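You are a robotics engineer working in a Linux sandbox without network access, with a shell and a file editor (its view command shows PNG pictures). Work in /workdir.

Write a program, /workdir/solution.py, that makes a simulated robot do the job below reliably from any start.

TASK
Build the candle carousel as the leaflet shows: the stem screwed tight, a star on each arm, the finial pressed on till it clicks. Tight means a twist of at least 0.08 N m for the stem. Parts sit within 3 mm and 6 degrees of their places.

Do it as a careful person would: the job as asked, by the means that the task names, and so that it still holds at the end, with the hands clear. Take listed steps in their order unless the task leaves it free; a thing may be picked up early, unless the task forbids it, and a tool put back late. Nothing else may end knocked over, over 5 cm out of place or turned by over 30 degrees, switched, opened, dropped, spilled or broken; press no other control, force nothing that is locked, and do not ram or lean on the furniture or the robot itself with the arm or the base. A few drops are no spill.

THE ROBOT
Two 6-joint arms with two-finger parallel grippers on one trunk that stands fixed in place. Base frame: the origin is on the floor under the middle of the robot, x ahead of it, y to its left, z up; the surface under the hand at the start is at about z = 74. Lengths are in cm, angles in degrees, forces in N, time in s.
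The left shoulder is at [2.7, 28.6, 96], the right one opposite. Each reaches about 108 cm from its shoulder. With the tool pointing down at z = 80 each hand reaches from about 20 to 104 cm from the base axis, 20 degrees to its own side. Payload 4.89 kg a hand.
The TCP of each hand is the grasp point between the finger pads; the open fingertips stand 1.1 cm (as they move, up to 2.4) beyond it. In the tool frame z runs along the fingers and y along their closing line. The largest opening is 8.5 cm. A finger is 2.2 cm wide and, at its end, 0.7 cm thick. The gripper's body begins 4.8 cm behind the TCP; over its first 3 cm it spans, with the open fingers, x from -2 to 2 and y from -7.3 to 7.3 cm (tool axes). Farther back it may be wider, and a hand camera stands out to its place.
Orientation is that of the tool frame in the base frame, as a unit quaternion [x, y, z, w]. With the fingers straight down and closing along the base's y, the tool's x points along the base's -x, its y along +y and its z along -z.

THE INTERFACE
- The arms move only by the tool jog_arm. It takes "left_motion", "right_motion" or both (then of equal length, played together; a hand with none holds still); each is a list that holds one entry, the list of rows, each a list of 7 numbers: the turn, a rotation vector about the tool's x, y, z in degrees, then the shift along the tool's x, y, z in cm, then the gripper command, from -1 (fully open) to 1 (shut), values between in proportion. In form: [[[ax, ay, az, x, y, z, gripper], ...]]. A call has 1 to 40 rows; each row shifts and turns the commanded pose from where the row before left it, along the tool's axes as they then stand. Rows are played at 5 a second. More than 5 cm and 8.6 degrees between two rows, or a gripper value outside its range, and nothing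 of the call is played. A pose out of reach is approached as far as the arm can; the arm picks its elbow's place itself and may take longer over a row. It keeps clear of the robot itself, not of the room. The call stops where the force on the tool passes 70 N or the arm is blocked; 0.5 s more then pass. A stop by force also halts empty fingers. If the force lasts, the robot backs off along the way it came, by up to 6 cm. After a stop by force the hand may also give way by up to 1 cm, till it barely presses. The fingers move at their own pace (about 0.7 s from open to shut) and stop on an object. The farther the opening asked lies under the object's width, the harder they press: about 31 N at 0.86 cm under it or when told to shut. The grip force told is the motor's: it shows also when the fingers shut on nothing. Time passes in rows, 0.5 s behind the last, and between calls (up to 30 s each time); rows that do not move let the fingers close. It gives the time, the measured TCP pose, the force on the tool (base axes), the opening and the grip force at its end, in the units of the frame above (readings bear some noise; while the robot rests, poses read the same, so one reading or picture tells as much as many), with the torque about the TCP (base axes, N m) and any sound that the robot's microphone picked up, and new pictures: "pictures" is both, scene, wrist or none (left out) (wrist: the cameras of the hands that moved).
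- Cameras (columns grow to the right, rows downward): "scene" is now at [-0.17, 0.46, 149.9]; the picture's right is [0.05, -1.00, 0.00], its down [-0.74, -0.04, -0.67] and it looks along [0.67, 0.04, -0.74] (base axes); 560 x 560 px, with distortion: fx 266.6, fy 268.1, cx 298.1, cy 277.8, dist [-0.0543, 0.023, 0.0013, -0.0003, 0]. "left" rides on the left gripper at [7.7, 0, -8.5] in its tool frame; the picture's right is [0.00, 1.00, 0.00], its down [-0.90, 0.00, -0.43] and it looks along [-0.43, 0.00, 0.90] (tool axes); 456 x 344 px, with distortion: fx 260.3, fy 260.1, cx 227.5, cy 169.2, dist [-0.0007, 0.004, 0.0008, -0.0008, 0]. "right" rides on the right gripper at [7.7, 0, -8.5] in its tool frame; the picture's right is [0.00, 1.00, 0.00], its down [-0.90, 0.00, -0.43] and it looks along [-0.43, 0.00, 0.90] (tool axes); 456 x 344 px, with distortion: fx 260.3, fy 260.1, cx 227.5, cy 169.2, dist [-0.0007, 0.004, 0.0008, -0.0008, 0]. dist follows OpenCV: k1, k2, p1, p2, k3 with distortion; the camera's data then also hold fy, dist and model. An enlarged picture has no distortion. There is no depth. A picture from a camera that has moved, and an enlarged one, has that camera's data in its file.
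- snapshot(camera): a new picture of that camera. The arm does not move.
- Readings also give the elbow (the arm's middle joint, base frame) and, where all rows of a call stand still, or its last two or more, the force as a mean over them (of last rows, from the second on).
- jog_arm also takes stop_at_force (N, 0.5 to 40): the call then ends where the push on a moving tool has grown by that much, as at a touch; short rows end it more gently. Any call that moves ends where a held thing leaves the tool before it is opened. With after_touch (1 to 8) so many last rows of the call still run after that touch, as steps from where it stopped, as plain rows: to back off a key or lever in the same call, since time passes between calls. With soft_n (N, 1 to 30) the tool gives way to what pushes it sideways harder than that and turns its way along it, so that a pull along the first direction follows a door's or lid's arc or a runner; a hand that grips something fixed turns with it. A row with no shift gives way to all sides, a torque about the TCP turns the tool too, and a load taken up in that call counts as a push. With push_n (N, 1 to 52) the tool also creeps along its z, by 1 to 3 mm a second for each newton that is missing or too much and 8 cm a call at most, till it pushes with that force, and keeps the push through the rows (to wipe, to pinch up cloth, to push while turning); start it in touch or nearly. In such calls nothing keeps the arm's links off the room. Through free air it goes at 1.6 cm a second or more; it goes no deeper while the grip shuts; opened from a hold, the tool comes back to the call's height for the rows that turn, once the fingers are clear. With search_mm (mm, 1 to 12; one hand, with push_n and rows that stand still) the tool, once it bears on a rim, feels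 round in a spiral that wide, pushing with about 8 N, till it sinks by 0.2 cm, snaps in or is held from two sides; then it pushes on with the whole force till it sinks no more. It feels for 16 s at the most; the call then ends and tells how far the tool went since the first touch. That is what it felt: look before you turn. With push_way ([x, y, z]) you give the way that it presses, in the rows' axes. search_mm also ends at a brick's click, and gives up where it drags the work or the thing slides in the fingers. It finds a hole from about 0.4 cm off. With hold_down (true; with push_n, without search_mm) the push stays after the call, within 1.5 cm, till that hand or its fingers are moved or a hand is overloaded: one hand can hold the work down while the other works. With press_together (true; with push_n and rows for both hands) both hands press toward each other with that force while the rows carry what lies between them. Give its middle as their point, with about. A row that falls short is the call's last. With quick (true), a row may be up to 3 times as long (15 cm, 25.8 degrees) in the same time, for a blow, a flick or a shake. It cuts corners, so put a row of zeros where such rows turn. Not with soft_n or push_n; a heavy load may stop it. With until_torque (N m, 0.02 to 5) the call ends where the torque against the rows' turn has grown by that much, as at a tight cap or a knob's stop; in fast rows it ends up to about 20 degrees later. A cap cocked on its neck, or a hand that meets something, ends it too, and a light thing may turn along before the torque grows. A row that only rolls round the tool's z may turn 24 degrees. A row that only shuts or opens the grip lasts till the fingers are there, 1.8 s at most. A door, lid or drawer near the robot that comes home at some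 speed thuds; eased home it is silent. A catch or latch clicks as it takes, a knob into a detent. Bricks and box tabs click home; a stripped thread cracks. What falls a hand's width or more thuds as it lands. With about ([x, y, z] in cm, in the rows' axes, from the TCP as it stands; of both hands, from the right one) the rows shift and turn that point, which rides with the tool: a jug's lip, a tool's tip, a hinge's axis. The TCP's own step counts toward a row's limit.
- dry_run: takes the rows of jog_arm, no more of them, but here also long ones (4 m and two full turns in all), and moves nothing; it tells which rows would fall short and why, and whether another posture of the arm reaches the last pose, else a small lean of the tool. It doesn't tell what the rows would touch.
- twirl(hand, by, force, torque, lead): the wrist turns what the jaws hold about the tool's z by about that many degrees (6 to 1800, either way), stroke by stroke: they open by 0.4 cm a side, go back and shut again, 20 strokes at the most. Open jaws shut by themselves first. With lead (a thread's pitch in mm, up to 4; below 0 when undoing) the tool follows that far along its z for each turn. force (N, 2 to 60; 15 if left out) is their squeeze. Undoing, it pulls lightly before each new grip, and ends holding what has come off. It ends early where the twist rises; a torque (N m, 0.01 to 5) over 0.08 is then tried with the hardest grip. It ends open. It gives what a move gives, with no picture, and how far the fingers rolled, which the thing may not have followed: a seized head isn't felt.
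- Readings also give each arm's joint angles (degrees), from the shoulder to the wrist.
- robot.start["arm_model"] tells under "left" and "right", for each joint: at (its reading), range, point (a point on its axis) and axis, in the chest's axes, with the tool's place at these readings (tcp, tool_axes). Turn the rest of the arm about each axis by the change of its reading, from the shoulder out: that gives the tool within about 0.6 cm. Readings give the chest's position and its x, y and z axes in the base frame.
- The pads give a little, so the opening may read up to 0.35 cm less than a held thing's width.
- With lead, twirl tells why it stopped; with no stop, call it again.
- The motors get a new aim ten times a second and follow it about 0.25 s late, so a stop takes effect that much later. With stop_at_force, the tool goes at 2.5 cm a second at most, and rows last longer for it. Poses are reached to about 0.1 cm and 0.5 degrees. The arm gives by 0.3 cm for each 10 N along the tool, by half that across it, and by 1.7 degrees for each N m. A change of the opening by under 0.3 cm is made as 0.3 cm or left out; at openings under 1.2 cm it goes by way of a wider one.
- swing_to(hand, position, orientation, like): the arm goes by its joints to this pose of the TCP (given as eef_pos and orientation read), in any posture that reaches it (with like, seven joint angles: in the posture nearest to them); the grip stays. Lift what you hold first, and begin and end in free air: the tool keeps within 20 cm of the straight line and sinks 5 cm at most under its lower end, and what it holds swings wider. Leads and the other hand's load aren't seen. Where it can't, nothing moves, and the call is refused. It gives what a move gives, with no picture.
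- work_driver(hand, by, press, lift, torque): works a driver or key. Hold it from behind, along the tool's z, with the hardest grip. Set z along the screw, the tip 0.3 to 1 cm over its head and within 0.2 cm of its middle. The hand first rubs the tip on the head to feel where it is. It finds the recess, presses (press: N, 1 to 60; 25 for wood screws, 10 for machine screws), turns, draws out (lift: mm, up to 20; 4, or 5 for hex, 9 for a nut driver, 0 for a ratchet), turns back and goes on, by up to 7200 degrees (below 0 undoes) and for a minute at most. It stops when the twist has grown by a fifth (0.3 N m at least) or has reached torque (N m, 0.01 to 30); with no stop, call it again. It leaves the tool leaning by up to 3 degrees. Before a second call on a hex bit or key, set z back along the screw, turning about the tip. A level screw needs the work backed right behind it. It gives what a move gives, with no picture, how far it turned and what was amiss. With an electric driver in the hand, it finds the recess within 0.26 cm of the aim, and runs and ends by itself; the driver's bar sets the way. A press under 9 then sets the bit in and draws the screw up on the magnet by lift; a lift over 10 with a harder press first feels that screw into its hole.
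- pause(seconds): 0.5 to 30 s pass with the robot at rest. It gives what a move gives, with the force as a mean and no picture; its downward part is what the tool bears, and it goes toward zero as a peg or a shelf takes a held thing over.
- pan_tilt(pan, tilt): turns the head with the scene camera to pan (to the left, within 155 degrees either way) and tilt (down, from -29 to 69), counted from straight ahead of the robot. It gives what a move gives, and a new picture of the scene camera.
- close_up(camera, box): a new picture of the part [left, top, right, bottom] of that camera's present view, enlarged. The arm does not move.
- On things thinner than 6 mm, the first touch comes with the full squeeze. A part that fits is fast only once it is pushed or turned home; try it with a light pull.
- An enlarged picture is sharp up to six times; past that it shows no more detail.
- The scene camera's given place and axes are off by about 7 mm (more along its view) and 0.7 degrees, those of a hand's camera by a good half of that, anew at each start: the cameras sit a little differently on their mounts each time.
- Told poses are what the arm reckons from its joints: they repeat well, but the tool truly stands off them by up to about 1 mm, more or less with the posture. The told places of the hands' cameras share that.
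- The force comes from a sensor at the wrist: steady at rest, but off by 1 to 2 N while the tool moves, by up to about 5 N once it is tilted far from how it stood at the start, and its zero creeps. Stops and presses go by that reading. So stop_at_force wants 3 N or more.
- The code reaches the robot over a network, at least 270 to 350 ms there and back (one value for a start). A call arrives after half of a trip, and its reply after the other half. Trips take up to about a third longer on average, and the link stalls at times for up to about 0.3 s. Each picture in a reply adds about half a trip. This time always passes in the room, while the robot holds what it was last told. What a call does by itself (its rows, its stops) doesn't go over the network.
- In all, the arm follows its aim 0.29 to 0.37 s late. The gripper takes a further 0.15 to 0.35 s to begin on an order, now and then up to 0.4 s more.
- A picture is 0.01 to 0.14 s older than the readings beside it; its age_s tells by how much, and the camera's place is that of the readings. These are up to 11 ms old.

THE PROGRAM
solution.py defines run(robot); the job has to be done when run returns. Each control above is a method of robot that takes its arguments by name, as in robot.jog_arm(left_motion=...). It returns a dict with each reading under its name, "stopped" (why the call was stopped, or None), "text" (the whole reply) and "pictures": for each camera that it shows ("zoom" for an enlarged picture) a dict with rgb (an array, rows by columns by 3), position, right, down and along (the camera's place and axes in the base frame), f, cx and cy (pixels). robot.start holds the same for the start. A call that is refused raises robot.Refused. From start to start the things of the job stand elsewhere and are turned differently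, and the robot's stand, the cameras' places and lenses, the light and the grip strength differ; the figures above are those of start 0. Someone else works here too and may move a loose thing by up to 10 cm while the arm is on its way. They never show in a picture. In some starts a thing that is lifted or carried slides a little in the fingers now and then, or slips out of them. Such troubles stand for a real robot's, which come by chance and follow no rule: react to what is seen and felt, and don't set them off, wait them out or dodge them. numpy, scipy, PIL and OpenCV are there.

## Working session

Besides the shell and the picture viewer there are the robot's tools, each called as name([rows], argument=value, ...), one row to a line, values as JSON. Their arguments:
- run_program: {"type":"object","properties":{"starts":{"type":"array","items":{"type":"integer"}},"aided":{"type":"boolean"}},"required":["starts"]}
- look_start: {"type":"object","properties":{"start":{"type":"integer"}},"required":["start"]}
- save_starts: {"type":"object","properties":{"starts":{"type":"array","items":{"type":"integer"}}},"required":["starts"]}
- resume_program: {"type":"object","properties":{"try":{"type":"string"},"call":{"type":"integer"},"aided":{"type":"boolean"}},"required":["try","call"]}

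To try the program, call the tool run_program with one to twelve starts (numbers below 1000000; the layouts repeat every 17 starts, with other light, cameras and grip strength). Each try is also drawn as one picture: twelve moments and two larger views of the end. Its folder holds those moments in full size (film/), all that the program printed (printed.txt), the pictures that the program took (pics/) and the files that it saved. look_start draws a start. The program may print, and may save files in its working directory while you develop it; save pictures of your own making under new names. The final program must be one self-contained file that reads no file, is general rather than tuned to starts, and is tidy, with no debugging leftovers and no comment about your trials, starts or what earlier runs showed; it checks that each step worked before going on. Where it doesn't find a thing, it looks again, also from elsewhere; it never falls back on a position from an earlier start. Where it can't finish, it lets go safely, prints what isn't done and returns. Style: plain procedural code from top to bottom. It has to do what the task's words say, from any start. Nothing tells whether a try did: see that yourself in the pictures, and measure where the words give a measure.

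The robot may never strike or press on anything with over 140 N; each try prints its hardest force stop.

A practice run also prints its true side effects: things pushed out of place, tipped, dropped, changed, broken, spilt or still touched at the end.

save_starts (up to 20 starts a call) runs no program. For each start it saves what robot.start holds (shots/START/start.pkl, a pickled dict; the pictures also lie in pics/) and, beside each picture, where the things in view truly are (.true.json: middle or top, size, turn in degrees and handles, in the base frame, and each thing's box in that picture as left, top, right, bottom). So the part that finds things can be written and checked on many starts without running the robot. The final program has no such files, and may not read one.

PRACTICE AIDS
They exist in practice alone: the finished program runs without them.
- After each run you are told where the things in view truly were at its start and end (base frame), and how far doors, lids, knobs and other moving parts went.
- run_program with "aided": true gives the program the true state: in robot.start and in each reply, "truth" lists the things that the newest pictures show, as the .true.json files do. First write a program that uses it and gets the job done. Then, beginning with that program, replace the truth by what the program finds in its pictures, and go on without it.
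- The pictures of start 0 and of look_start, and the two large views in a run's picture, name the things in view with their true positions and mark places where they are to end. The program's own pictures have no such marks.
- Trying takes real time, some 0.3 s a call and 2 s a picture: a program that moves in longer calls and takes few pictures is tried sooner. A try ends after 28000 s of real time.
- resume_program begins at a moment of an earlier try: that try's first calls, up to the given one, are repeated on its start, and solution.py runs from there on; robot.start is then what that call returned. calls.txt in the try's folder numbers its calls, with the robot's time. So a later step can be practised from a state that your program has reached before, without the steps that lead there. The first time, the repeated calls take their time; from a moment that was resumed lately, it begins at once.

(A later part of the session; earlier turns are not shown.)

```bash
cd /workdir && cat src/30_edges.py src/40_colour.py
```

```text
# ---------------------------------------------------------------- matching shapes to pictures


def make_view(picture, camera):
    """A picture with its camera's pose, its colour gradients and what blocks its sight."""
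    rgb = picture["rgb"].astype(np.float32)
    grey = rgb.mean(axis=2)
    planes = np.dstack([grey, 0.7 * (rgb[..., 0] - rgb[..., 2]), 0.7 * (rgb[..., 0] - rgb[..., 1])])
    planes = cv2.GaussianBlur(planes, (0, 0), 1.0)
    scale = 8 * (cv2.GaussianBlur(grey, (0, 0), 8) + 25)[..., None]
    return {"rgb": rgb, "camera": camera, "f": picture["f"], "middle": np.array([picture["cx"], picture["cy"]]),
            "gx": cv2.Sobel(planes, cv2.CV_32F, 1, 0) / scale, "gy": cv2.Sobel(planes, cv2.CV_32F, 0, 1) / scale,
            "boxes": [], "screens": [], "searched": False}


def project(view, points):
    local = (np.asarray(points, float) - view["camera"][:3, 3]) @ view["camera"][:3, :3]
    return view["middle"] + view["f"] * local[..., :2] / np.maximum(local[..., 2:], 0.5)


def sample(image, pixels):
    pixels = pixels.astype(np.float32)
    return cv2.remap(image, pixels[..., 0], pixels[..., 1], cv2.INTER_LINEAR)


def behind_solids(points, eye, pose, solids):
    """Which points the solids of a shape at this pose hide from the eye."""
    x, y, inner, outer, low, high = np.array(solids, float).reshape(-1, 6).T[:, :, None]
    points, eye = carry(inv(pose), points), carry(inv(pose), eye)
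    px, py, (dx, dy, dz) = points[:, 0] - x, points[:, 1] - y, (eye - points + 1e-9).T

    def stretch_within(radius):
        a, b = dx ** 2 + dy ** 2, px * dx + py * dy
        root = np.sqrt(np.maximum(b ** 2 - a * (px ** 2 + py ** 2 - radius ** 2), 0))
        return (-b - root) / a, (-b + root) / a

    faces = (low + 0.012 - points[:, 2]) / dz, (high - 0.012 - points[:, 2]) / dz
    wall, hole = stretch_within(outer - 0.012), stretch_within(inner)
    enter = np.maximum(np.maximum(np.minimum(*faces), wall[0]), 0.003)
    leave = np.minimum(np.minimum(np.maximum(*faces), wall[1]), 1.0)
    return ((enter < leave) & ((enter < hole[0]) | (leave > hole[1]))).any(axis=0)


def behind_boxes(points, eye, pose, boxes):
    """Which points these boxes, each two opposite corners in the frame pose, hide from the eye."""
    points, eye = carry(inv(pose), points), carry(inv(pose), eye)
    faces = (np.array(boxes)[:, :, None] - points) / (eye - points + 1e-9)
    enter, leave = faces.min(axis=1).max(axis=-1), faces.max(axis=1).min(axis=-1)
    return (np.maximum(enter, 0.003) < np.minimum(leave, 1.0)).any(axis=0)


def outline(shape, pose, view, spacing=5.0):
    """The visible edges of a shape: points in its own frame, their pixels and their normals."""
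    eye = carry(inv(pose), view["camera"][:3, 3])
    step = spacing * norm(eye - shape["middle"]) / view["f"]
    points, ways, lines = [], [], list(shape["lines"])
    for x, y, z, radius in shape["rings"]:
        count = max(6, int(2 * np.pi * radius / step))
        angles = np.arange(count) * 2 * np.pi / count
        cos, sin = np.cos(angles), np.sin(angles)
        points.append(np.column_stack([x + radius * cos, y + radius * sin, z + 0 * cos]))
        ways.append(np.column_stack([-sin, cos, 0 * cos]))
    for x, y, z0, r0, z1, r1 in shape["walls"]:
        cosine = (r0 + (r1 - r0) * (eye[2] - z0) / (z1 - z0)) / max(flat_distance(eye, (x, y)), 1e-6)
        for side in (-1, 1) if abs(cosine) < 1 else ():
            out = heading(azimuth(eye - [x, y, 0]) + side * np.degrees(np.arccos(cosine)))
            lines.append((r0 * out + [x, y, z0], r1 * out + [x, y, z1]))
    for start, end in lines:
        along = np.subtract(end, start)
        count = max(1, int(norm(along) / step))
        points.append(start + np.outer((np.arange(count) + 0.5) / count, along))
        ways.append(np.tile(along / norm(along), (count, 1)))
    points, ways = np.vstack(points), np.vstack(ways)
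    placed, eye = carry(pose, points), view["camera"][:3, 3]
    pixels = project(view, placed)
    tangents = project(view, carry(pose, points + 0.01 * ways)) - pixels
    normals = tangents[:, ::-1] * [-1, 1] / (norm(tangents, axis=1, keepdims=True) + 1e-9)
    keep = ((pixels > 4) & (pixels < np.array(view["rgb"].shape[1::-1]) - 5)).all(axis=1)
    for where, solids in [(pose, shape["solids"])] + view["screens"]:
        keep[keep] = ~behind_solids(placed[keep], eye, where, solids)
    for where, boxes in view["boxes"]:
        keep[keep] = ~behind_boxes(placed[keep], eye, where, boxes)
    if view["searched"]:
        # Edges that fall together count once.
        once = np.unique(np.round(pixels[keep] / spacing) @ [1, 1000], return_index=True)[1]
        keep = np.flatnonzero(keep)[once]
    return points[keep], pixels[keep], normals[keep]


def edge_strength(gx, gy, nx, ny):
    """How fast the colour changes along a normal, and how much faster than across it."""
    along, across = norm(gx * nx + gy * ny, axis=-1), norm(gy * nx - gx * ny, axis=-1)
    return along, np.maximum(along - across - 0.004, 0)


def nearest_edges(view, pixels, normals, reach):
    """For each outline point the offset along its normal to the likeliest edge, and its weight."""
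    offsets = np.arange(-2.5 * reach - 1, 2.5 * reach + 1.01, 0.5 if reach < 3 else 1.0)
    spots = pixels[:, None] + normals[:, None] * offsets[:, None]
    tangents = (normals[:, ::-1] * [1, -1])[:, None]
    gx, gy = (sum(sample(view[key], spots + k * tangents) for k in (-1.5, 0, 1.5)) / 3 for key in ("gx", "gy"))
    along, clear = edge_strength(gx, gy, normals[:, :1, None], normals[:, 1:, None])
    before, here, after = along[:, :-2], along[:, 1:-1], along[:, 2:]
    weights = ((here >= before) & (here > after)) * (clear / (clear + 0.02))[:, 1:-1]
    fine = 0.5 * (offsets[1] - offsets[0]) * (after - before) / np.maximum(2 * here - before - after, 1e-9)
    best = np.argmax(weights * np.exp(-0.5 * (offsets[1:-1] / reach) ** 2), axis=1)
    rows = np.arange(len(pixels))
    return offsets[1:-1][best] + np.clip(fine[rows, best], -1, 1), weights[rows, best]


def doubt(view):
    """How many edge points count as missing; in a search a little piece of an outline proves nothing."""
    return 40 if view["searched"] else 10


def support(shape, pose, view):
    """The share of a shape's outline that a view bears out, from 0 to 1."""
    _, pixels, normals = outline(shape, pose, view)
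    if len(pixels) == 0:
        return 0.0
    offsets, weights = nearest_edges(view, pixels, normals, 1.2)
    return float(np.sum(weights * np.exp(-0.5 * (offsets / 1.2) ** 2)) / (len(pixels) + doubt(view)))


def refine(pairs, prior, about, slack, start=None, reaches=(5, 3.5, 2.5, 1.7, 1.2, 1.2)):
    """Fit one pose to (shape, view) pairs, beginning at the prior or at another start.

    slack tells how far the pose may be off the prior along and about the axes of the frame about."""
    slack = np.maximum(np.array(slack, float), 1e-4)
    offset = np.eye(4) if start is None else inv(about) @ start @ inv(prior) @ about
    change = np.concatenate([offset[:3, 3], turn_vector(offset[:3, :3])])
    for reach in reaches:
        pose = moved(prior, about, change)
        nudged = [moved(prior, about, change + 0.01 * unit) for unit in np.eye(6)]
        slopes, offsets, weights = [np.zeros((0, 6))], [[]], [[]]
        for shape, view in pairs:
            points, pixels, normals = outline(shape, pose, view, 3.0 + 1.5 * reach)
            if len(points) >= 10:
                offset, weight = nearest_edges(view, pixels, normals, reach)
                slopes.append(np.column_stack([((project(view, carry(other, points)) - pixels) * normals).sum(axis=1)
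                                               for other in nudged]) / 0.01)
                offsets.append(offset)
                weights.append(weight * min(1.0, 100 / len(points)))
        slopes, offsets, weights = np.vstack(slopes), np.concatenate(offsets), np.concatenate(weights)
        step = np.zeros(6)
        for _ in range(6):
            trust = weights / (1 + ((offsets - slopes @ step) / (0.7 * reach)) ** 2) ** 2
            step = np.linalg.solve((slopes.T * trust) @ slopes + np.diag(slack ** -2),
                                   slopes.T @ (trust * offsets) - change / slack ** 2)
        change = change + step
    return moved(prior, about, change)


def coarse_edges(view):
    """For each of twelve directions a half-size, padded map of where such edges are."""
    if "coarse" not in view:
        view["coarse"] = []
        for angle in np.arange(12) * np.pi / 12:
            clear = edge_strength(view["gx"], view["gy"], float(np.cos(angle)), float(np.sin(angle)))[1]
            strong = cv2.dilate(cv2.blur(clear / (clear + 0.03), (2, 2)), np.ones((4, 4), np.uint8))[::2, ::2]
            view["coarse"].append(np.pad(cv2.blur(strong, (2, 2)) - 0.6 * cv2.blur(strong, (13, 13)), 120))
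    return view["coarse"]


def best_slide(shape, pose, view, reach):
    """How well a shape fits when slid across the view by up to reach, and that slide."""
    camera, maps = view["camera"], coarse_edges(view)
    pixel = 2 * (carry(pose, shape["middle"]) - camera[:3, 3]) @ camera[:3, 2] / view["f"]
    span = int(np.clip(reach / pixel, 1, 120))
    _, pixels, normals = outline(shape, pose, view, 10.0)
    ways = np.round(np.arctan2(normals[:, 1], normals[:, 0]) * 12 / np.pi).astype(int) % 12
    total = np.zeros((2 * span + 1, 2 * span + 1), np.float32)
    for (u, v), way in zip(np.round(pixels / 2).astype(int) + 120, ways):
        total += maps[way][v - span:v + span + 1, u - span:u + span + 1]
    _, score, _, spot = cv2.minMaxLoc(total)
    return score / (len(pixels) + doubt(view)), camera[:3, :2] @ (np.array(spot) - span) * pixel


def match(shape, view, guesses, reach, slack, about=None, tries=3):
    """The pose near one of the guesses that a view bears out best, and its support.

    slack holds in the frame about on the shape; without one, in upright axes at its middle."""
    def pivot(pose):
        return frame(carry(pose, shape["middle"])) if about is None else pose @ about

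    def fit(guess, start):
        pose = refine([(shape, view)], guess, pivot(guess), slack, start)
        return support(shape, pose, view), pose, guess

    slides = sorted(((*best_slide(shape, guess, view, reach), guess) for guess in guesses), key=first, reverse=True)
    best = max([fit(guesses[0], None)] + [fit(guess, shifted(guess, shift)) for _, shift, guess in slides[:tries]],
               key=first)
    # A fit that rests on part of the outline only is shaken loose by small turns.
    for hop in np.diag([0, 0, 0, 3, 3, 5] * (np.array(slack) > 2))[3:]:
        for sign in (1, -1) if hop.any() and best[0] > 0.25 else ():
            best = max(best, fit(best[2], moved(best[1], pivot(best[1]), sign * hop)), key=first)
    return best[1], best[0]


def triangulate(shape, views, poses):
    """The one pose that looks in each view like the pose that was fitted to that view."""
    weights, pulls = 0, 0
    for view, pose in zip(views, poses):
        eye = view["camera"][:3, 3]
        rays = carry(pose, shape["points"]) - eye
        rays /= norm(rays, axis=1, keepdims=True)
        across = np.eye(3) - rays[:, :, None] * rays[:, None, :]
        weights, pulls = weights + across, pulls + across @ eye
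    points = np.linalg.solve(weights, pulls[..., None])[..., 0]
    middle = points.mean(axis=0)
    axes = Rotation.align_vectors(points - middle, shape["points"] - shape["middle"])[0].as_matrix()
    pose = frame(middle - axes @ shape["middle"], axes)
    return refine([(shape, view) for view in views], pose, frame(middle), [0.3, 0.3, 0.3, 3, 3, 3])


# ---------------------------------------------------------------- spotting things by colour
# A chart is the table seen from above, at some height, in cells of CELL cm.

CELL = 0.4
CHART = np.stack(np.meshgrid(np.arange(50, 112, CELL), np.arange(-66, 60, CELL), indexing="ij"), axis=-1)


def colours(view):
    """How much each pixel looks like each material."""
    red, green, blue = np.moveaxis(np.log(cv2.GaussianBlur(view["rgb"], (0, 0), 0.7) + 4), 2, 0)
    ruddy, yellow = red - green, green - blue

    def rising(value, low, high):
        return np.clip((value - low) / (high - low), 0, 1)

    table = rising(-ruddy - yellow, 0.12, 0.26)
    return {"table": table, "other": 1 - table,
            "wax": rising(ruddy, 0.45, 0.75) * rising(-yellow, -0.4, -0.25),
            "brass": rising(yellow, 0.42, 0.68),
            "warm": rising(yellow, 0.0, 0.35),
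            "wood": rising(yellow, 0.1, 0.24) * rising(-yellow, -0.7, -0.55)}


def chart(view, material, height):
    if (material, height) not in view["charts"]:
        places = np.dstack([CHART, np.full(CHART.shape[:2], TABLE + height)])
        view["charts"][material, height] = sample(view["colours"][material], project(view, places))
    return view["charts"][material, height]


def blank(image, pixels):
    """Set an image to zero round some pixels and between them."""
    hull = cv2.convexHull(np.round(np.clip(pixels, -2000, 2000)).astype(np.int32))
    cv2.fillConvexPoly(image, hull, 0)
    cv2.polylines(image, [hull], True, 0, 5)


def paint_out(views, points):
    """Take a thing that has been found out of the views, so that it is not taken for another."""
    for view in views:
        for material in ("wax", "brass", "warm"):
            blank(view["colours"][material], project(view, points))
        view["charts"] = {}


def circle(radius, height, angles=range(0, 360, 30)):
    return [radius * heading(angle) + height * UP for angle in angles]


def patterns():
    """For each thing groups of (weight, material, points) that add up to about 1 where it stands."""
    plank = [(x, y, 0.7) for x in (-3, 0, 3) for y in np.linspace(-10.4, 10.4, 8)]
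    border = [(x, y, 0.7) for x in (-4.6, 4.6) for y in range(-9, 10, 6)] + [(0, y, 0.7) for y in (-12, 12)] * 4
    arms = [point for radius in np.arange(0.5, 6.6, 0.75) for point in circle(radius, 1.5, (0, 120, 240))]
    gaps = [point for radius in (2, 4, 6) for point in circle(radius, 1.5, (25, 95, 145, 215, 265, 335))]
    shaft = [point for height in (1.5, 3, 5, 7, 9, 10.8) for point in circle(0.3, height, (90, 270))]
    beside = [point for height in (3, 5, 7, 9, 10.8) for point in circle(1.8, height, (90, 270))]
    return {
        "base": [(1, "brass", circle(6.8, 0.5) + circle(3, 0.5, range(0, 360, 60))), (-1, "brass", circle(8.0, 0.5))],
        "tea light": [(1, "wax", circle(1.3, 1.4)), (-1, "wax", circle(2.5, 1.4))],
        "stem": [(0.6, "brass", shaft), (-0.6, "brass", beside),
                 (0.5, "brass", circle(0.8, 1.5)), (-0.5, "brass", circle(1.8, 1.5))],
        "crown": [(1, "brass", arms), (-1, "brass", gaps)],
        "fan": [(1.2, "brass", circle(2, 1.8) + circle(4.2, 1.8, range(0, 360, 20))), (-1.2, "brass", circle(5.6, 1.8))],
        "finial": [(1, "warm", circle(0.3, 0.6, (90, 270)) + circle(0.3, 1.4, (90, 270))),
                   (-1.5, "other", circle(2.2, 1.0) + circle(3.0, 1.0))],
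        "stand": [(1, "wood", plank), (-1, "brass", plank), (-1, "warm", border)],
    }


def spot(views, pattern, yaws, allowed):
    """The likeliest pose on the table of a pattern among the allowed cells, or None."""
    best = (0.3, None)
    for view in views:
        for yaw in yaws:
            score = np.zeros(CHART.shape[:2], np.float32)
            for weight, material, points in pattern:
                for x, y, height in np.array(points) @ turn([0, 0, yaw]).T:
                    cells = -round(x / CELL), -round(y / CELL)
                    score += weight / len(points) * np.roll(chart(view, material, round(height, 1)), cells, (0, 1))
            _, top, _, (column, row) = cv2.minMaxLoc(cv2.GaussianBlur(score, (0, 0), 0.5) * allowed)
            if top > best[0]:
                best = (top, upright([*CHART[row, column], TABLE], yaw))
    return best[1]


def bare_table(views):
    """The cells where some view shows the bare table."""
    return cv2.medianBlur(np.max([chart(view, "table", 0.0) for view in views], axis=0), 3) > 0.5


def table_top(views):
    """The cells well inside the table top, with the gaps closed that things on it leave."""
    disc = cv2.getStructuringElement(cv2.MORPH_ELLIPSE, (61, 61))
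    closed = cv2.morphologyEx(np.pad(bare_table(views), 35).astype(np.uint8), cv2.MORPH_CLOSE, disc)
    return cv2.erode(closed, np.ones((5, 5), np.uint8))[35:-35, 35:-35]
```

```bash
cd /workdir && cat src/50_arms.py src/60_look.py
```

```text
# ---------------------------------------------------------------- moving the arms

DOWN = np.diag([-1.0, 1.0, -1.0])
OPEN = 8.5
TOOL_LENGTH = 24.2
SIDE = {"left": 1, "right": -1}


def call(control, **arguments):
    try:
        reply = getattr(STATE["robot"], control)(**arguments)
    except STATE["robot"].Refused as refusal:
        raise Setback(f"{control} was refused: {refusal}") from refusal
    if "left_eef_pos" in reply:
        STATE["reading"] = reply
    return reply


def tool(hand):
    reading = STATE["reading"]
    return frame(reading[hand + "_eef_pos"], Rotation.from_quat(reading[hand + "_orientation"]).as_matrix())


def opening(hand):
    return STATE["reading"][hand + "_finger_gap"]


def tool_axes(yaw, lean):
    """Fingers down, leaning forward by lean, with the camera behind them; yaw tells where forward is."""
    return turn([0, 0, yaw]) @ turn([0, -lean, 0]) @ DOWN


def shoulder(hand):
    return np.array([6.0, 42.0 * SIDE[hand], 96.0])


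def attitude(hand, pose):
    """The bearing of the arm at a tool pose, and the pitch, side swing and roll of its wrist."""
    wrist = pose[:3, 3] - TOOL_LENGTH * pose[:3, 2] - shoulder(hand)
    bearing = azimuth(wrist) + SIDE[hand] * np.degrees(np.arcsin(13.3 / max(norm(wrist[:2]), 14.0)))
    wrist_turn = Rotation.from_matrix(turn([0, 0, -bearing]) @ pose[:3, :3] @ DOWN)
    return np.array([bearing, *wrist_turn.as_euler("YXZ", degrees=True)])


def bearing_to(hand, place):
    return attitude(hand, frame(place, DOWN))[0]


def wrist_joint(hand, pose):
    """Where the first two axes of the wrist meet at a tool pose."""
    bearing, pitch, _, _ = attitude(hand, pose)
    return pose[:3, 3] - TOOL_LENGTH * pose[:3, 2] - turn([0, 0, bearing]) @ turn([0, pitch, 0]) @ [10, 0, 0]


def in_reach(hand, pose):
    bearing, _, swing, roll = attitude(hand, pose)
    joint = wrist_joint(hand, pose)
    stretch = np.hypot((joint - shoulder(hand)) @ heading(bearing), joint[2] - shoulder(hand)[2])
    return stretch < 80.3 and joint[2] > TABLE + 10 and abs(swing) < 62 and abs(roll) < 166


def is_steep(pose):
    """Whether a tool pose leans too far for its camera to look down on the work."""
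    return pose[2, 2] > -0.8


def way(hand, start, goal, step=4.5):
    """Poses on the straight way to a goal, along which the wrist never rolls through its stop."""
    angles, shift = attitude(hand, start), goal[:3, 3] - start[:3, 3]
    change = attitude(hand, goal) - angles
    count = int(max(1, np.ceil(norm(shift) / step), np.ceil(np.abs(change).sum() / max(2.7, 1.8 * step))))
    poses = []
    for share in np.arange(1, count + 1) / count:
        bearing, *wrist = angles + share * change
        axes = turn([0, 0, bearing]) @ Rotation.from_euler("YXZ", wrist, degrees=True).as_matrix() @ DOWN
        poses.append(frame(start[:3, 3] + share * shift, axes))
    return poses


def follow(hand, poses, **options):
    """Take the tool through these poses; tells whether it got through without being stopped."""
    steps = [inv(before) @ after for before, after in zip([tool(hand)] + poses, poses + poses[-1:])]
    grip = 1 - 2 * STATE["asked"][hand] / OPEN
    rows = [[*map(float, turn_vector(step[:3, :3])), *map(float, step[:3, 3]), grip] for step in steps]
    for row in range(0, len(rows), 40):
        stopped = call("jog_arm", **{hand + "_motion": [rows[row:row + 40]]}, **options)["stopped"]
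        check_grip(hand)
        if stopped:
            return False
    return True


def move(hand, goal, step=4.5, **options):
    return follow(hand, way(hand, tool(hand), goal, step), **options)


def lift(hand, height, step=2.0):
    return move(hand, shifted(tool(hand), height * UP), step)


def lower(hand, stages, force=4):
    """Go straight down in stages of (depth, step); tells whether the way ended at a touch."""
    poses = [tool(hand)]
    for depth, step in stages:
        poses += way(hand, poses[-1], shifted(poses[-1], -depth * UP), step) if depth > 0 else []
    return len(poses) > 1 and not follow(hand, poses[1:], stop_at_force=force)


def set_fingers(hand, gap):
    STATE["asked"][hand] = min(gap, OPEN)
    call("jog_arm", **{hand + "_motion": [[[0.0] * 6 + [1 - 2 * STATE["asked"][hand] / OPEN]]]})


def headroom(kind):
    """How far the hand rises from a grip till its fingertips are clear of the part."""
    return PARTS[kind]["shape"]["points"][:, 2].max() - PARTS[kind]["low"] + 1.0


def let_go(hand, set_down=False):
    kind, held = STATE["held"][hand]
    STATE["held"][hand] = None
    if set_down:
        lower(hand, [(tool(hand)[2, 3] - TABLE - 2.7, 0.3)])
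    STATE["left at"] = tool(hand) @ held
    set_fingers(hand, STATE["gripped"][hand] + 1.0)
    lift(hand, headroom(kind) + 3.0)


def check_grip(hand):
    """If the load has slipped, set down what the fingers still have of it, and let go."""
    load = STATE["held"][hand]
    if load and opening(hand) < STATE["gripped"][hand] - 0.3:
        let_go(hand, set_down=opening(hand) > 0.15)
        raise Setback(f"the {load[0]} slipped out of the fingers")


def home_in(hand, goal, point, within):
    """Bring a point of the tool exactly over its place at the goal.

    The big joints move in steps of a millimetre, so the last bit is made up by the wrist."""
    for _ in range(4):
        now = tool(hand)
        miss = carry(goal, point) - carry(now, point)
        if norm(miss) > 0.16 or norm(turn_vector(now[:3, :3].T @ goal[:3, :3])) > 0.8:
            move(hand, goal, 1.0)
        elif norm(miss[:2]) > within:
            joint, (bearing, pitch, _, _) = wrist_joint(hand, now), attitude(hand, now)
            axes = turn([0, 0, bearing]) @ turn([0, pitch, 0])[:, :2]
            levers = np.radians(np.cross(axes.T, carry(now, point) - joint))[:, :2]
            swing = np.clip(np.linalg.lstsq(levers.T, miss[:2], rcond=0.3)[0], -0.6, 0.6)
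            follow(hand, [moved(now, frame(joint), [0, 0, 0, *axes @ swing])])
        else:
            return


def hand_body(gap):
    """Balls (x, y, z, radius) in the tool frame that enclose the hand at an opening."""
    tip, half = fingertip(gap), gap / 2
    finger = [(-0.6, half + 0.35, tip - 0.5, 0.55), (0.6, half + 0.35, tip - 0.5, 0.55),
              (0, half + 0.7, tip - 2.2, 1.2), (0, half + 1.2, tip - 4.6, 1.9), (0, half / 2 + 3.4, -6.5, 2.1)]
    palm = [(0, 0, -10, 4.0), (0, 0, -15, 4.5), (0, 0, -24, 6.5), (4.5, 0, -10.5, 2.5), (8.2, 0, -9.8, 2.8)]
    return np.array(palm + [(x, side * y, z, radius) for x, y, z, radius in finger for side in (-1, 1)])


def body(hand):
    """Balls in the tool frame that enclose the hand as it is, and its load."""
    balls = hand_body(max(opening(hand), STATE["asked"][hand]))
    load = STATE["held"][hand]
    return np.vstack([balls, np.pad(extent(*load), ((0, 0), (0, 1)))]) if load else balls


def carousel():
    """The kinds and poses of the base and of the parts that are on it."""
    if STATE["base"] is None:
        return []
    return [("base", STATE["base"])] + [(kind, STATE["base"] @ seat) for kind, seat in STATE["built"]]


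def obstacles(clear_of=None, also=()):
    """The things on the table as drums (x, y, radius, top), save those that enclose clear_of; last the table."""
    drums = []
    for kind, pose in [*STATE["loose"], *STATE["peg board"], *carousel(), *also]:
        if kind in ("base", "board"):
            for x, y, _, radius, _, top in PARTS[kind]["shape"]["solids"]:
                drums.append((*carry(pose, (x, y, 0))[:2], radius, pose[2, 3] + top))
        else:
            points, middle = extent(kind, pose), middle_of(kind, pose)
            drums.append((*middle[:2], norm(points[:, :2] - middle[:2], axis=1).max(), points[:, 2].max()))
    if clear_of is not None:
        drums = [drum for drum in drums if flat_distance(drum, clear_of) > drum[2] or drum[3] < clear_of[2]]
    return np.array(drums + [(0, 0, 1000, TABLE)])


def clearance(pose, balls, drums):
    """The least gap between balls that ride with the tool and the drums."""
    centres, radii = carry(pose, balls[:, :3])[:, None], balls[:, 3:]
    beside = norm(centres[..., :2] - drums[:, :2], axis=2) - drums[:, 2]
    above = centres[..., 2] - drums[:, 3]
    outside = np.hypot(np.maximum(beside, 0), np.maximum(above, 0))
    return float(np.min(outside - radii, initial=np.inf))


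def travel(hand, goal, gap=None, also=()):
    """Go to a goal in free air, rising over what is in the way. A load stays low for as long as it can."""
    start, drums, loaded = tool(hand), obstacles(also=also), STATE["held"][hand] is not None
    if gap is not None and not loaded:
        STATE["asked"][hand] = min(gap, OPEN)
    line, balls, levels = [start] + way(hand, start, goal, 1.5), body(hand), []
    for pose in line:
        level = min(pose[2, 3], start[2, 3]) if loaded else pose[2, 3]
        while level < 116 and clearance(shifted(pose, (level - pose[2, 3]) * UP), balls, drums) < 1.5:
            level += 0.5
        levels.append(level)
    levels = [max(levels[max(k - 1, 0):k + 2]) for k in range(len(line))]
    levels = np.minimum(np.maximum.accumulate(levels), np.maximum.accumulate(levels[::-1])[::-1])
    corners = [start] + [shifted(pose, (level - pose[2, 3]) * UP) for pose, level in zip(line, levels)] + [goal]
    poses = [pose for before, after in zip(corners, corners[1:]) for pose in way(hand, before, after, 1.5)]
    if not follow(hand, poses if loaded else poses[::-3][::-1]) or norm(tool(hand)[:3, 3] - goal[:3, 3]) > 1.0:
        raise Setback(f"the {hand} hand did not get where it was sent")


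def lookouts(hand):
    """Poses from which a hand overlooks the table; it waits at the first."""
    places = [(70, 29, 109, -4, 9), (74, 12, 106, 0, 5), (62, 36, 104, -10, 15), (84, 26, 101, 0, 10)]
    return [frame((x, SIDE[hand] * y, z), tool_axes(SIDE[hand] * yaw, lean)) for x, y, z, yaw, lean in places]


def park(hand):
    travel(hand, lookouts(hand)[0], OPEN)


# ---------------------------------------------------------------- looking with the hand cameras

LOOKS_ALONG = np.array([-0.43, 0.0, 0.903])
NOMINAL_MOUNT = frame((7.7, 0, -8.5), np.column_stack([(0, 1, 0), (-0.903, 0, -0.43), LOOKS_ALONG]))
SEEN, PLAINLY_SEEN = 0.35, 0.48


def finger_boxes(gap):
    """Boxes in the tool frame that enclose the fingers."""
    tip, half = fingertip(gap), gap / 2
    finger = [((-1.1, half + 0.04, tip - 3.8), (1.12, half + 0.7, tip + 0.02)),
              ((-0.9, half + 0.6, tip - 4.0), (0.9, half + 1.7, tip - 0.8)),
              ((-2.0, half + 0.04, -12.0), (2.0, half + 3.2, tip - 3.8))]
    return [np.multiply(box, [1, side, 1]) for box in finger for side in (-1, 1)]


def close_up(hand, camera, points, margin):
    """An enlarged view of some points, with a margin round them, from a hand's camera at this pose."""
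    wide = STATE["robot"].start["pictures"][hand]
    size = np.array(wide["rgb"].shape[1::-1])
    pixels = project({"camera": camera, "f": wide["f"], "middle": np.array([wide["cx"], wide["cy"]])}, points)
    pad = margin * wide["f"] / norm(np.mean(points, axis=0) - camera[:3, 3])
    low, high = np.clip(pixels.min(axis=0) - pad, 0, size), np.clip(pixels.max(axis=0) + pad, 0, size)
    half = size / 2 * max(1 / 6, *((high - low) / size))
    middle = np.clip((low + high) / 2, half, size - half)
    box = [float(edge) for edge in np.round([*(middle - half), *(middle + half)], 1)]
    return make_view(call("close_up", camera=hand, box=box)["pictures"]["zoom"], camera)


def calibrate(hand):
    """Find how a camera really sits on its hand, from where it sees the open finger pads."""
    pads = [pad_shape(opening(hand), side) for side in (-1, 1)]
    wide = make_view(call("snapshot", camera=hand)["pictures"][hand], NOMINAL_MOUNT)
    slack = [1, 1, 1, 0.5, 0.5, 0.5]
    guesses = [frame(depth * LOOKS_ALONG) for depth in spread(1.5, 0.15)]
    rough, _ = match(join(*pads), wide, guesses, 1.6, slack, np.eye(4), tries=6)
    pairs = [(pad, close_up(hand, NOMINAL_MOUNT, carry(rough, pad["points"]), 0.3)) for pad in pads]
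    fits = [refine(pairs, frame(rough[:3, 3] + depth * LOOKS_ALONG), np.eye(4), slack) for depth in spread(0.12, 0.06)]
    scores = [min(support(pad, fit, view) for pad, view in pairs) for fit in fits]
    STATE["mount"][hand] = inv(fits[np.argmax(scores)]) @ NOMINAL_MOUNT
    return max(scores) > 0.45


def look(hand, points, margin):
    """An enlarged view of some points that knows what the fingers hide."""
    view = close_up(hand, tool(hand) @ STATE["mount"][hand], points, margin)
    view["boxes"] = [(tool(hand), finger_boxes(opening(hand)))]
    return view


def viewpoint(hand, place, distance, swing=0, also=()):
    """A pose in reach and in free air from which the hand's camera looks at a place."""
    balls, drums = body(hand), obstacles(also=also)
    for farther, aside, back, lean in product((0, 12), spread(40, 20), range(0, 12, 3), (10, 20, 30, 40)):
        axes = tool_axes(bearing_to(hand, place) + swing + aside, lean)
        pose = frame(place - axes @ (NOMINAL_MOUNT[:3, 3] + (distance + farther + back) * LOOKS_ALONG), axes)
        if in_reach(hand, pose) and clearance(pose, balls, drums) > 1.5:
            return pose
    raise Setback(f"the {hand} hand cannot get a view of the place")


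def overlook(hand):
    view = make_view(call("snapshot", camera=hand)["pictures"][hand], tool(hand) @ STATE["mount"][hand])
    return {**view, "colours": colours(view), "charts": {}}


def survey(views):
    """Spot the things on the table in the views of both hands."""
    built, allowed = [kind for kind, _ in STATE["built"]], table_top(views)
    STATE["loose"] = []
    for kind, count, yaws in (("stand", 1, range(90, 270, 4)), ("base", 1, [0]), ("tea light", 3, [0]),
                              ("fan", 1, [0]), ("stem", 1, [0]), ("crown", 1, range(0, 120, 6)), ("finial", 1, [0])):
        for _ in range(count - built.count(kind)):
            pose = spot(views, patterns()[kind], yaws, allowed)
            if pose is None:
                break
            found = [(kind, pose)] if kind != "stand" else board(pose, 22) + [
                (name, pose @ frame((0, y, 0))) for name in ("post", "star") for y in (7, 0, -7)]
            for name, place in found:
                STATE["loose"].append((name, shifted(place, PARTS[name]["rest"] * UP)))
                paint_out(views, extent(*STATE["loose"][-1]))
            for name, place in carousel() if kind == "base" else ():
                paint_out(views, extent(name, place) + pose[:3, 3] - STATE["base"][:3, 3])
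    ends = [pose[:3, 3] for kind, pose in STATE["loose"] if kind in ("stem", "fan")]
    if len(ends) == 2 and abs(flat_distance(*ends) - 22) < 2:
        STATE["peg board"] = board(upright([*np.mean(ends, axis=0)[:2], TABLE], azimuth(ends[1] - ends[0]) + 90), 27)


def overview():
    """Park both hands and take their views of the table."""
    for hand in HANDS:
        park(hand)
    return [overlook(hand) for hand in HANDS]


def begin_step():
    """Survey the table, and keep the views to tell later what has changed."""
    STATE["views before"], STATE["taken"], STATE["left at"] = overview(), [], None
    survey(STATE["views before"])


def sightings(hand, kind):
    """Where things of a kind have been spotted. When these are used up, look again, also from elsewhere."""
    for lookout in [None] + lookouts(hand):
        if lookout is not None:
            travel(hand, lookout, OPEN)
            survey([overlook(either) for either in HANDS])
        yield from [pose for name, pose in STATE["loose"] if name == kind]


def forget(pose):
    STATE["loose"] = [thing for thing in STATE["loose"] if thing[1] is not pose]


def screens(hand, kind, pose):
    """The solids that may hide a part: those of the carousel and of the hand's load, but not its own."""
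    things = carousel()
    if STATE["held"][hand]:
        things.append((STATE["held"][hand][0], tool(hand) @ STATE["held"][hand][1]))
    things = [thing for thing in things if thing[0] != kind or norm(thing[1][:3, 3] - pose[:3, 3]) > 1.5]
    return [(place, PARTS[name]["shape"]["solids"] + PARTS[name].get("shade", [])) for name, place in things]


def look_at(hand, kind, pose, margin):
    """An enlarged view of a part that knows what hides it."""
    return {**look(hand, extent(kind, pose), margin), "screens": screens(hand, kind, pose)}


def slack_of(kind, pose, tilt):
    """How far a measured part may be off the guess, in upright axes."""
    if is_lying(pose):
        return [2, 2, 0.15, tilt, tilt, 5]
    return [2, 2, 0.15, tilt, tilt, 5 if PARTS[kind]["period"] else 0]


def sight(hand, kind, guess, reach, spin=0.0, tilt=0.3, least=SEEN):
    """Measure a part that is within reach of a guess, spun and tilted by up to so much; None if it isn't there."""
    yaws = spread(spin if is_lying(guess) else min(spin, PARTS[kind]["period"] / 2), 4)
    view = look_at(hand, kind, guess, reach + (1.0 if kind == "star" else 0.4))
    away = heading(azimuth(guess[:3, 3] - view["camera"][:3, 3]))
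    guesses = [moved(guess @ frame(axes=turn([0, tip, 0])), frame(guess[:3, 3]), [*step * away, 0, 0, yaw])
               for yaw in yaws for step in spread(reach, 0.6) for tip in spread(tilt if kind == "star" else 0, 2)]
    pose, score = match(PARTS[kind]["shape"], view, guesses, reach, slack_of(kind, guess, tilt))
    return pose if score > least else None


def measure_load(hand):
    """Measure how the part lies in the fingers now, since it may have slid; returns its pose."""
    kind, held = STATE["held"][hand]
    part, pose = PARTS[kind], tool(hand) @ held
    view = look_at(hand, kind, pose, 0.9)
    about = upright((part["low"] + 0.6) * UP, azimuth(held[1, :3]) - 90)
    guesses = [moved(pose, pose @ about, [0, 0, -drop, 0, tip, yaw])
               for tip in spread(20, 4) for yaw in spread(12 if part["period"] else 0, 4) for drop in (0, 0.4)]
    slack = np.array([1, 0.05, 1, 1, 10, 4 if part["period"] else 0])
    fit = match(part["shape"], view, guesses, 0.9, slack, about)
    if kind in ("stem", "star", "finial"):
        # One camera tells the distance of a slim part poorly, so that is kept unless another fits clearly better.
        ray = carry(inv(pose @ about), view["camera"][:3, 3])
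        slack[2 if abs(ray[2]) > 1.4 * abs(ray[0]) else 0] = 0.003
        kept = match(part["shape"], view, guesses, 0.9, slack, about)
        fit = fit if fit[1] > kept[1] + 0.1 else kept
    if fit[1] < SEEN:
        raise Setback(f"the {kind} can't be made out in the fingers")
    STATE["held"][hand] = (kind, inv(tool(hand)) @ fit[0])
    return fit[0]


def seat_of(kind):
    """Where a part that has been put on sits, in the frame of the base; None before that."""
    return next((seat for name, seat in STATE["built"] if name == kind), None)


def note_seat(kind, seat):
    """Note where a part on the base sits now; the stars go round with the crown."""
    change, riders = seat @ inv(seat_of(kind)), ("crown", "star") if kind == "crown" else (kind,)
    STATE["built"] = [(name, change @ old if name in riders else old) for name, old in STATE["built"]]


def measure_base(hand):
    """Measure the base again, together with the stem once that is tight; tells whether it is still there."""
    pose = sight(hand, "base", STATE["base"], 0.6, spin=4, tilt=0.1)
    if pose is None:
        return False
    STATE["base"] = pose
    if STATE["tight"]:
        stem = pose @ seat_of("stem")
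        stem = refine([(PARTS["stem"]["shape"], look_at(hand, "stem", stem, 0.6))], stem, stem,
                      [0.02, 0.02, 0.02, 0.2, 0.2, 0], reaches=(3, 2, 1.2, 1.2))
        STATE["base"] = stem @ inv(seat_of("stem"))
    return True


def measure_crown(hand):
    """Measure the crown on the stem, where it spins and rocks freely; tells whether it is still there."""
    pose = sight(hand, "crown", STATE["base"] @ seat_of("crown"), 0.5, spin=60, tilt=3)
    if pose is not None:
        note_seat("crown", inv(STATE["base"]) @ pose)
    return pose is not None


def find_base(hand):
    """Find the base, wherever it has been moved to."""
    yaw = 0 if STATE["base"] is None else yaw_of(STATE["base"])
    for guess in sightings(hand, "base"):
        forget(guess)
        STATE["base"] = upright(guess[:3, 3], yaw)
        travel(hand, viewpoint(hand, guess[:3, 3], 24))
        pose = sight(hand, "base", STATE["base"], 1.8, spin=60, tilt=0.1)
        if pose is not None:
            STATE["base"] = pose
            return
    raise Setback("the base was not found")
```

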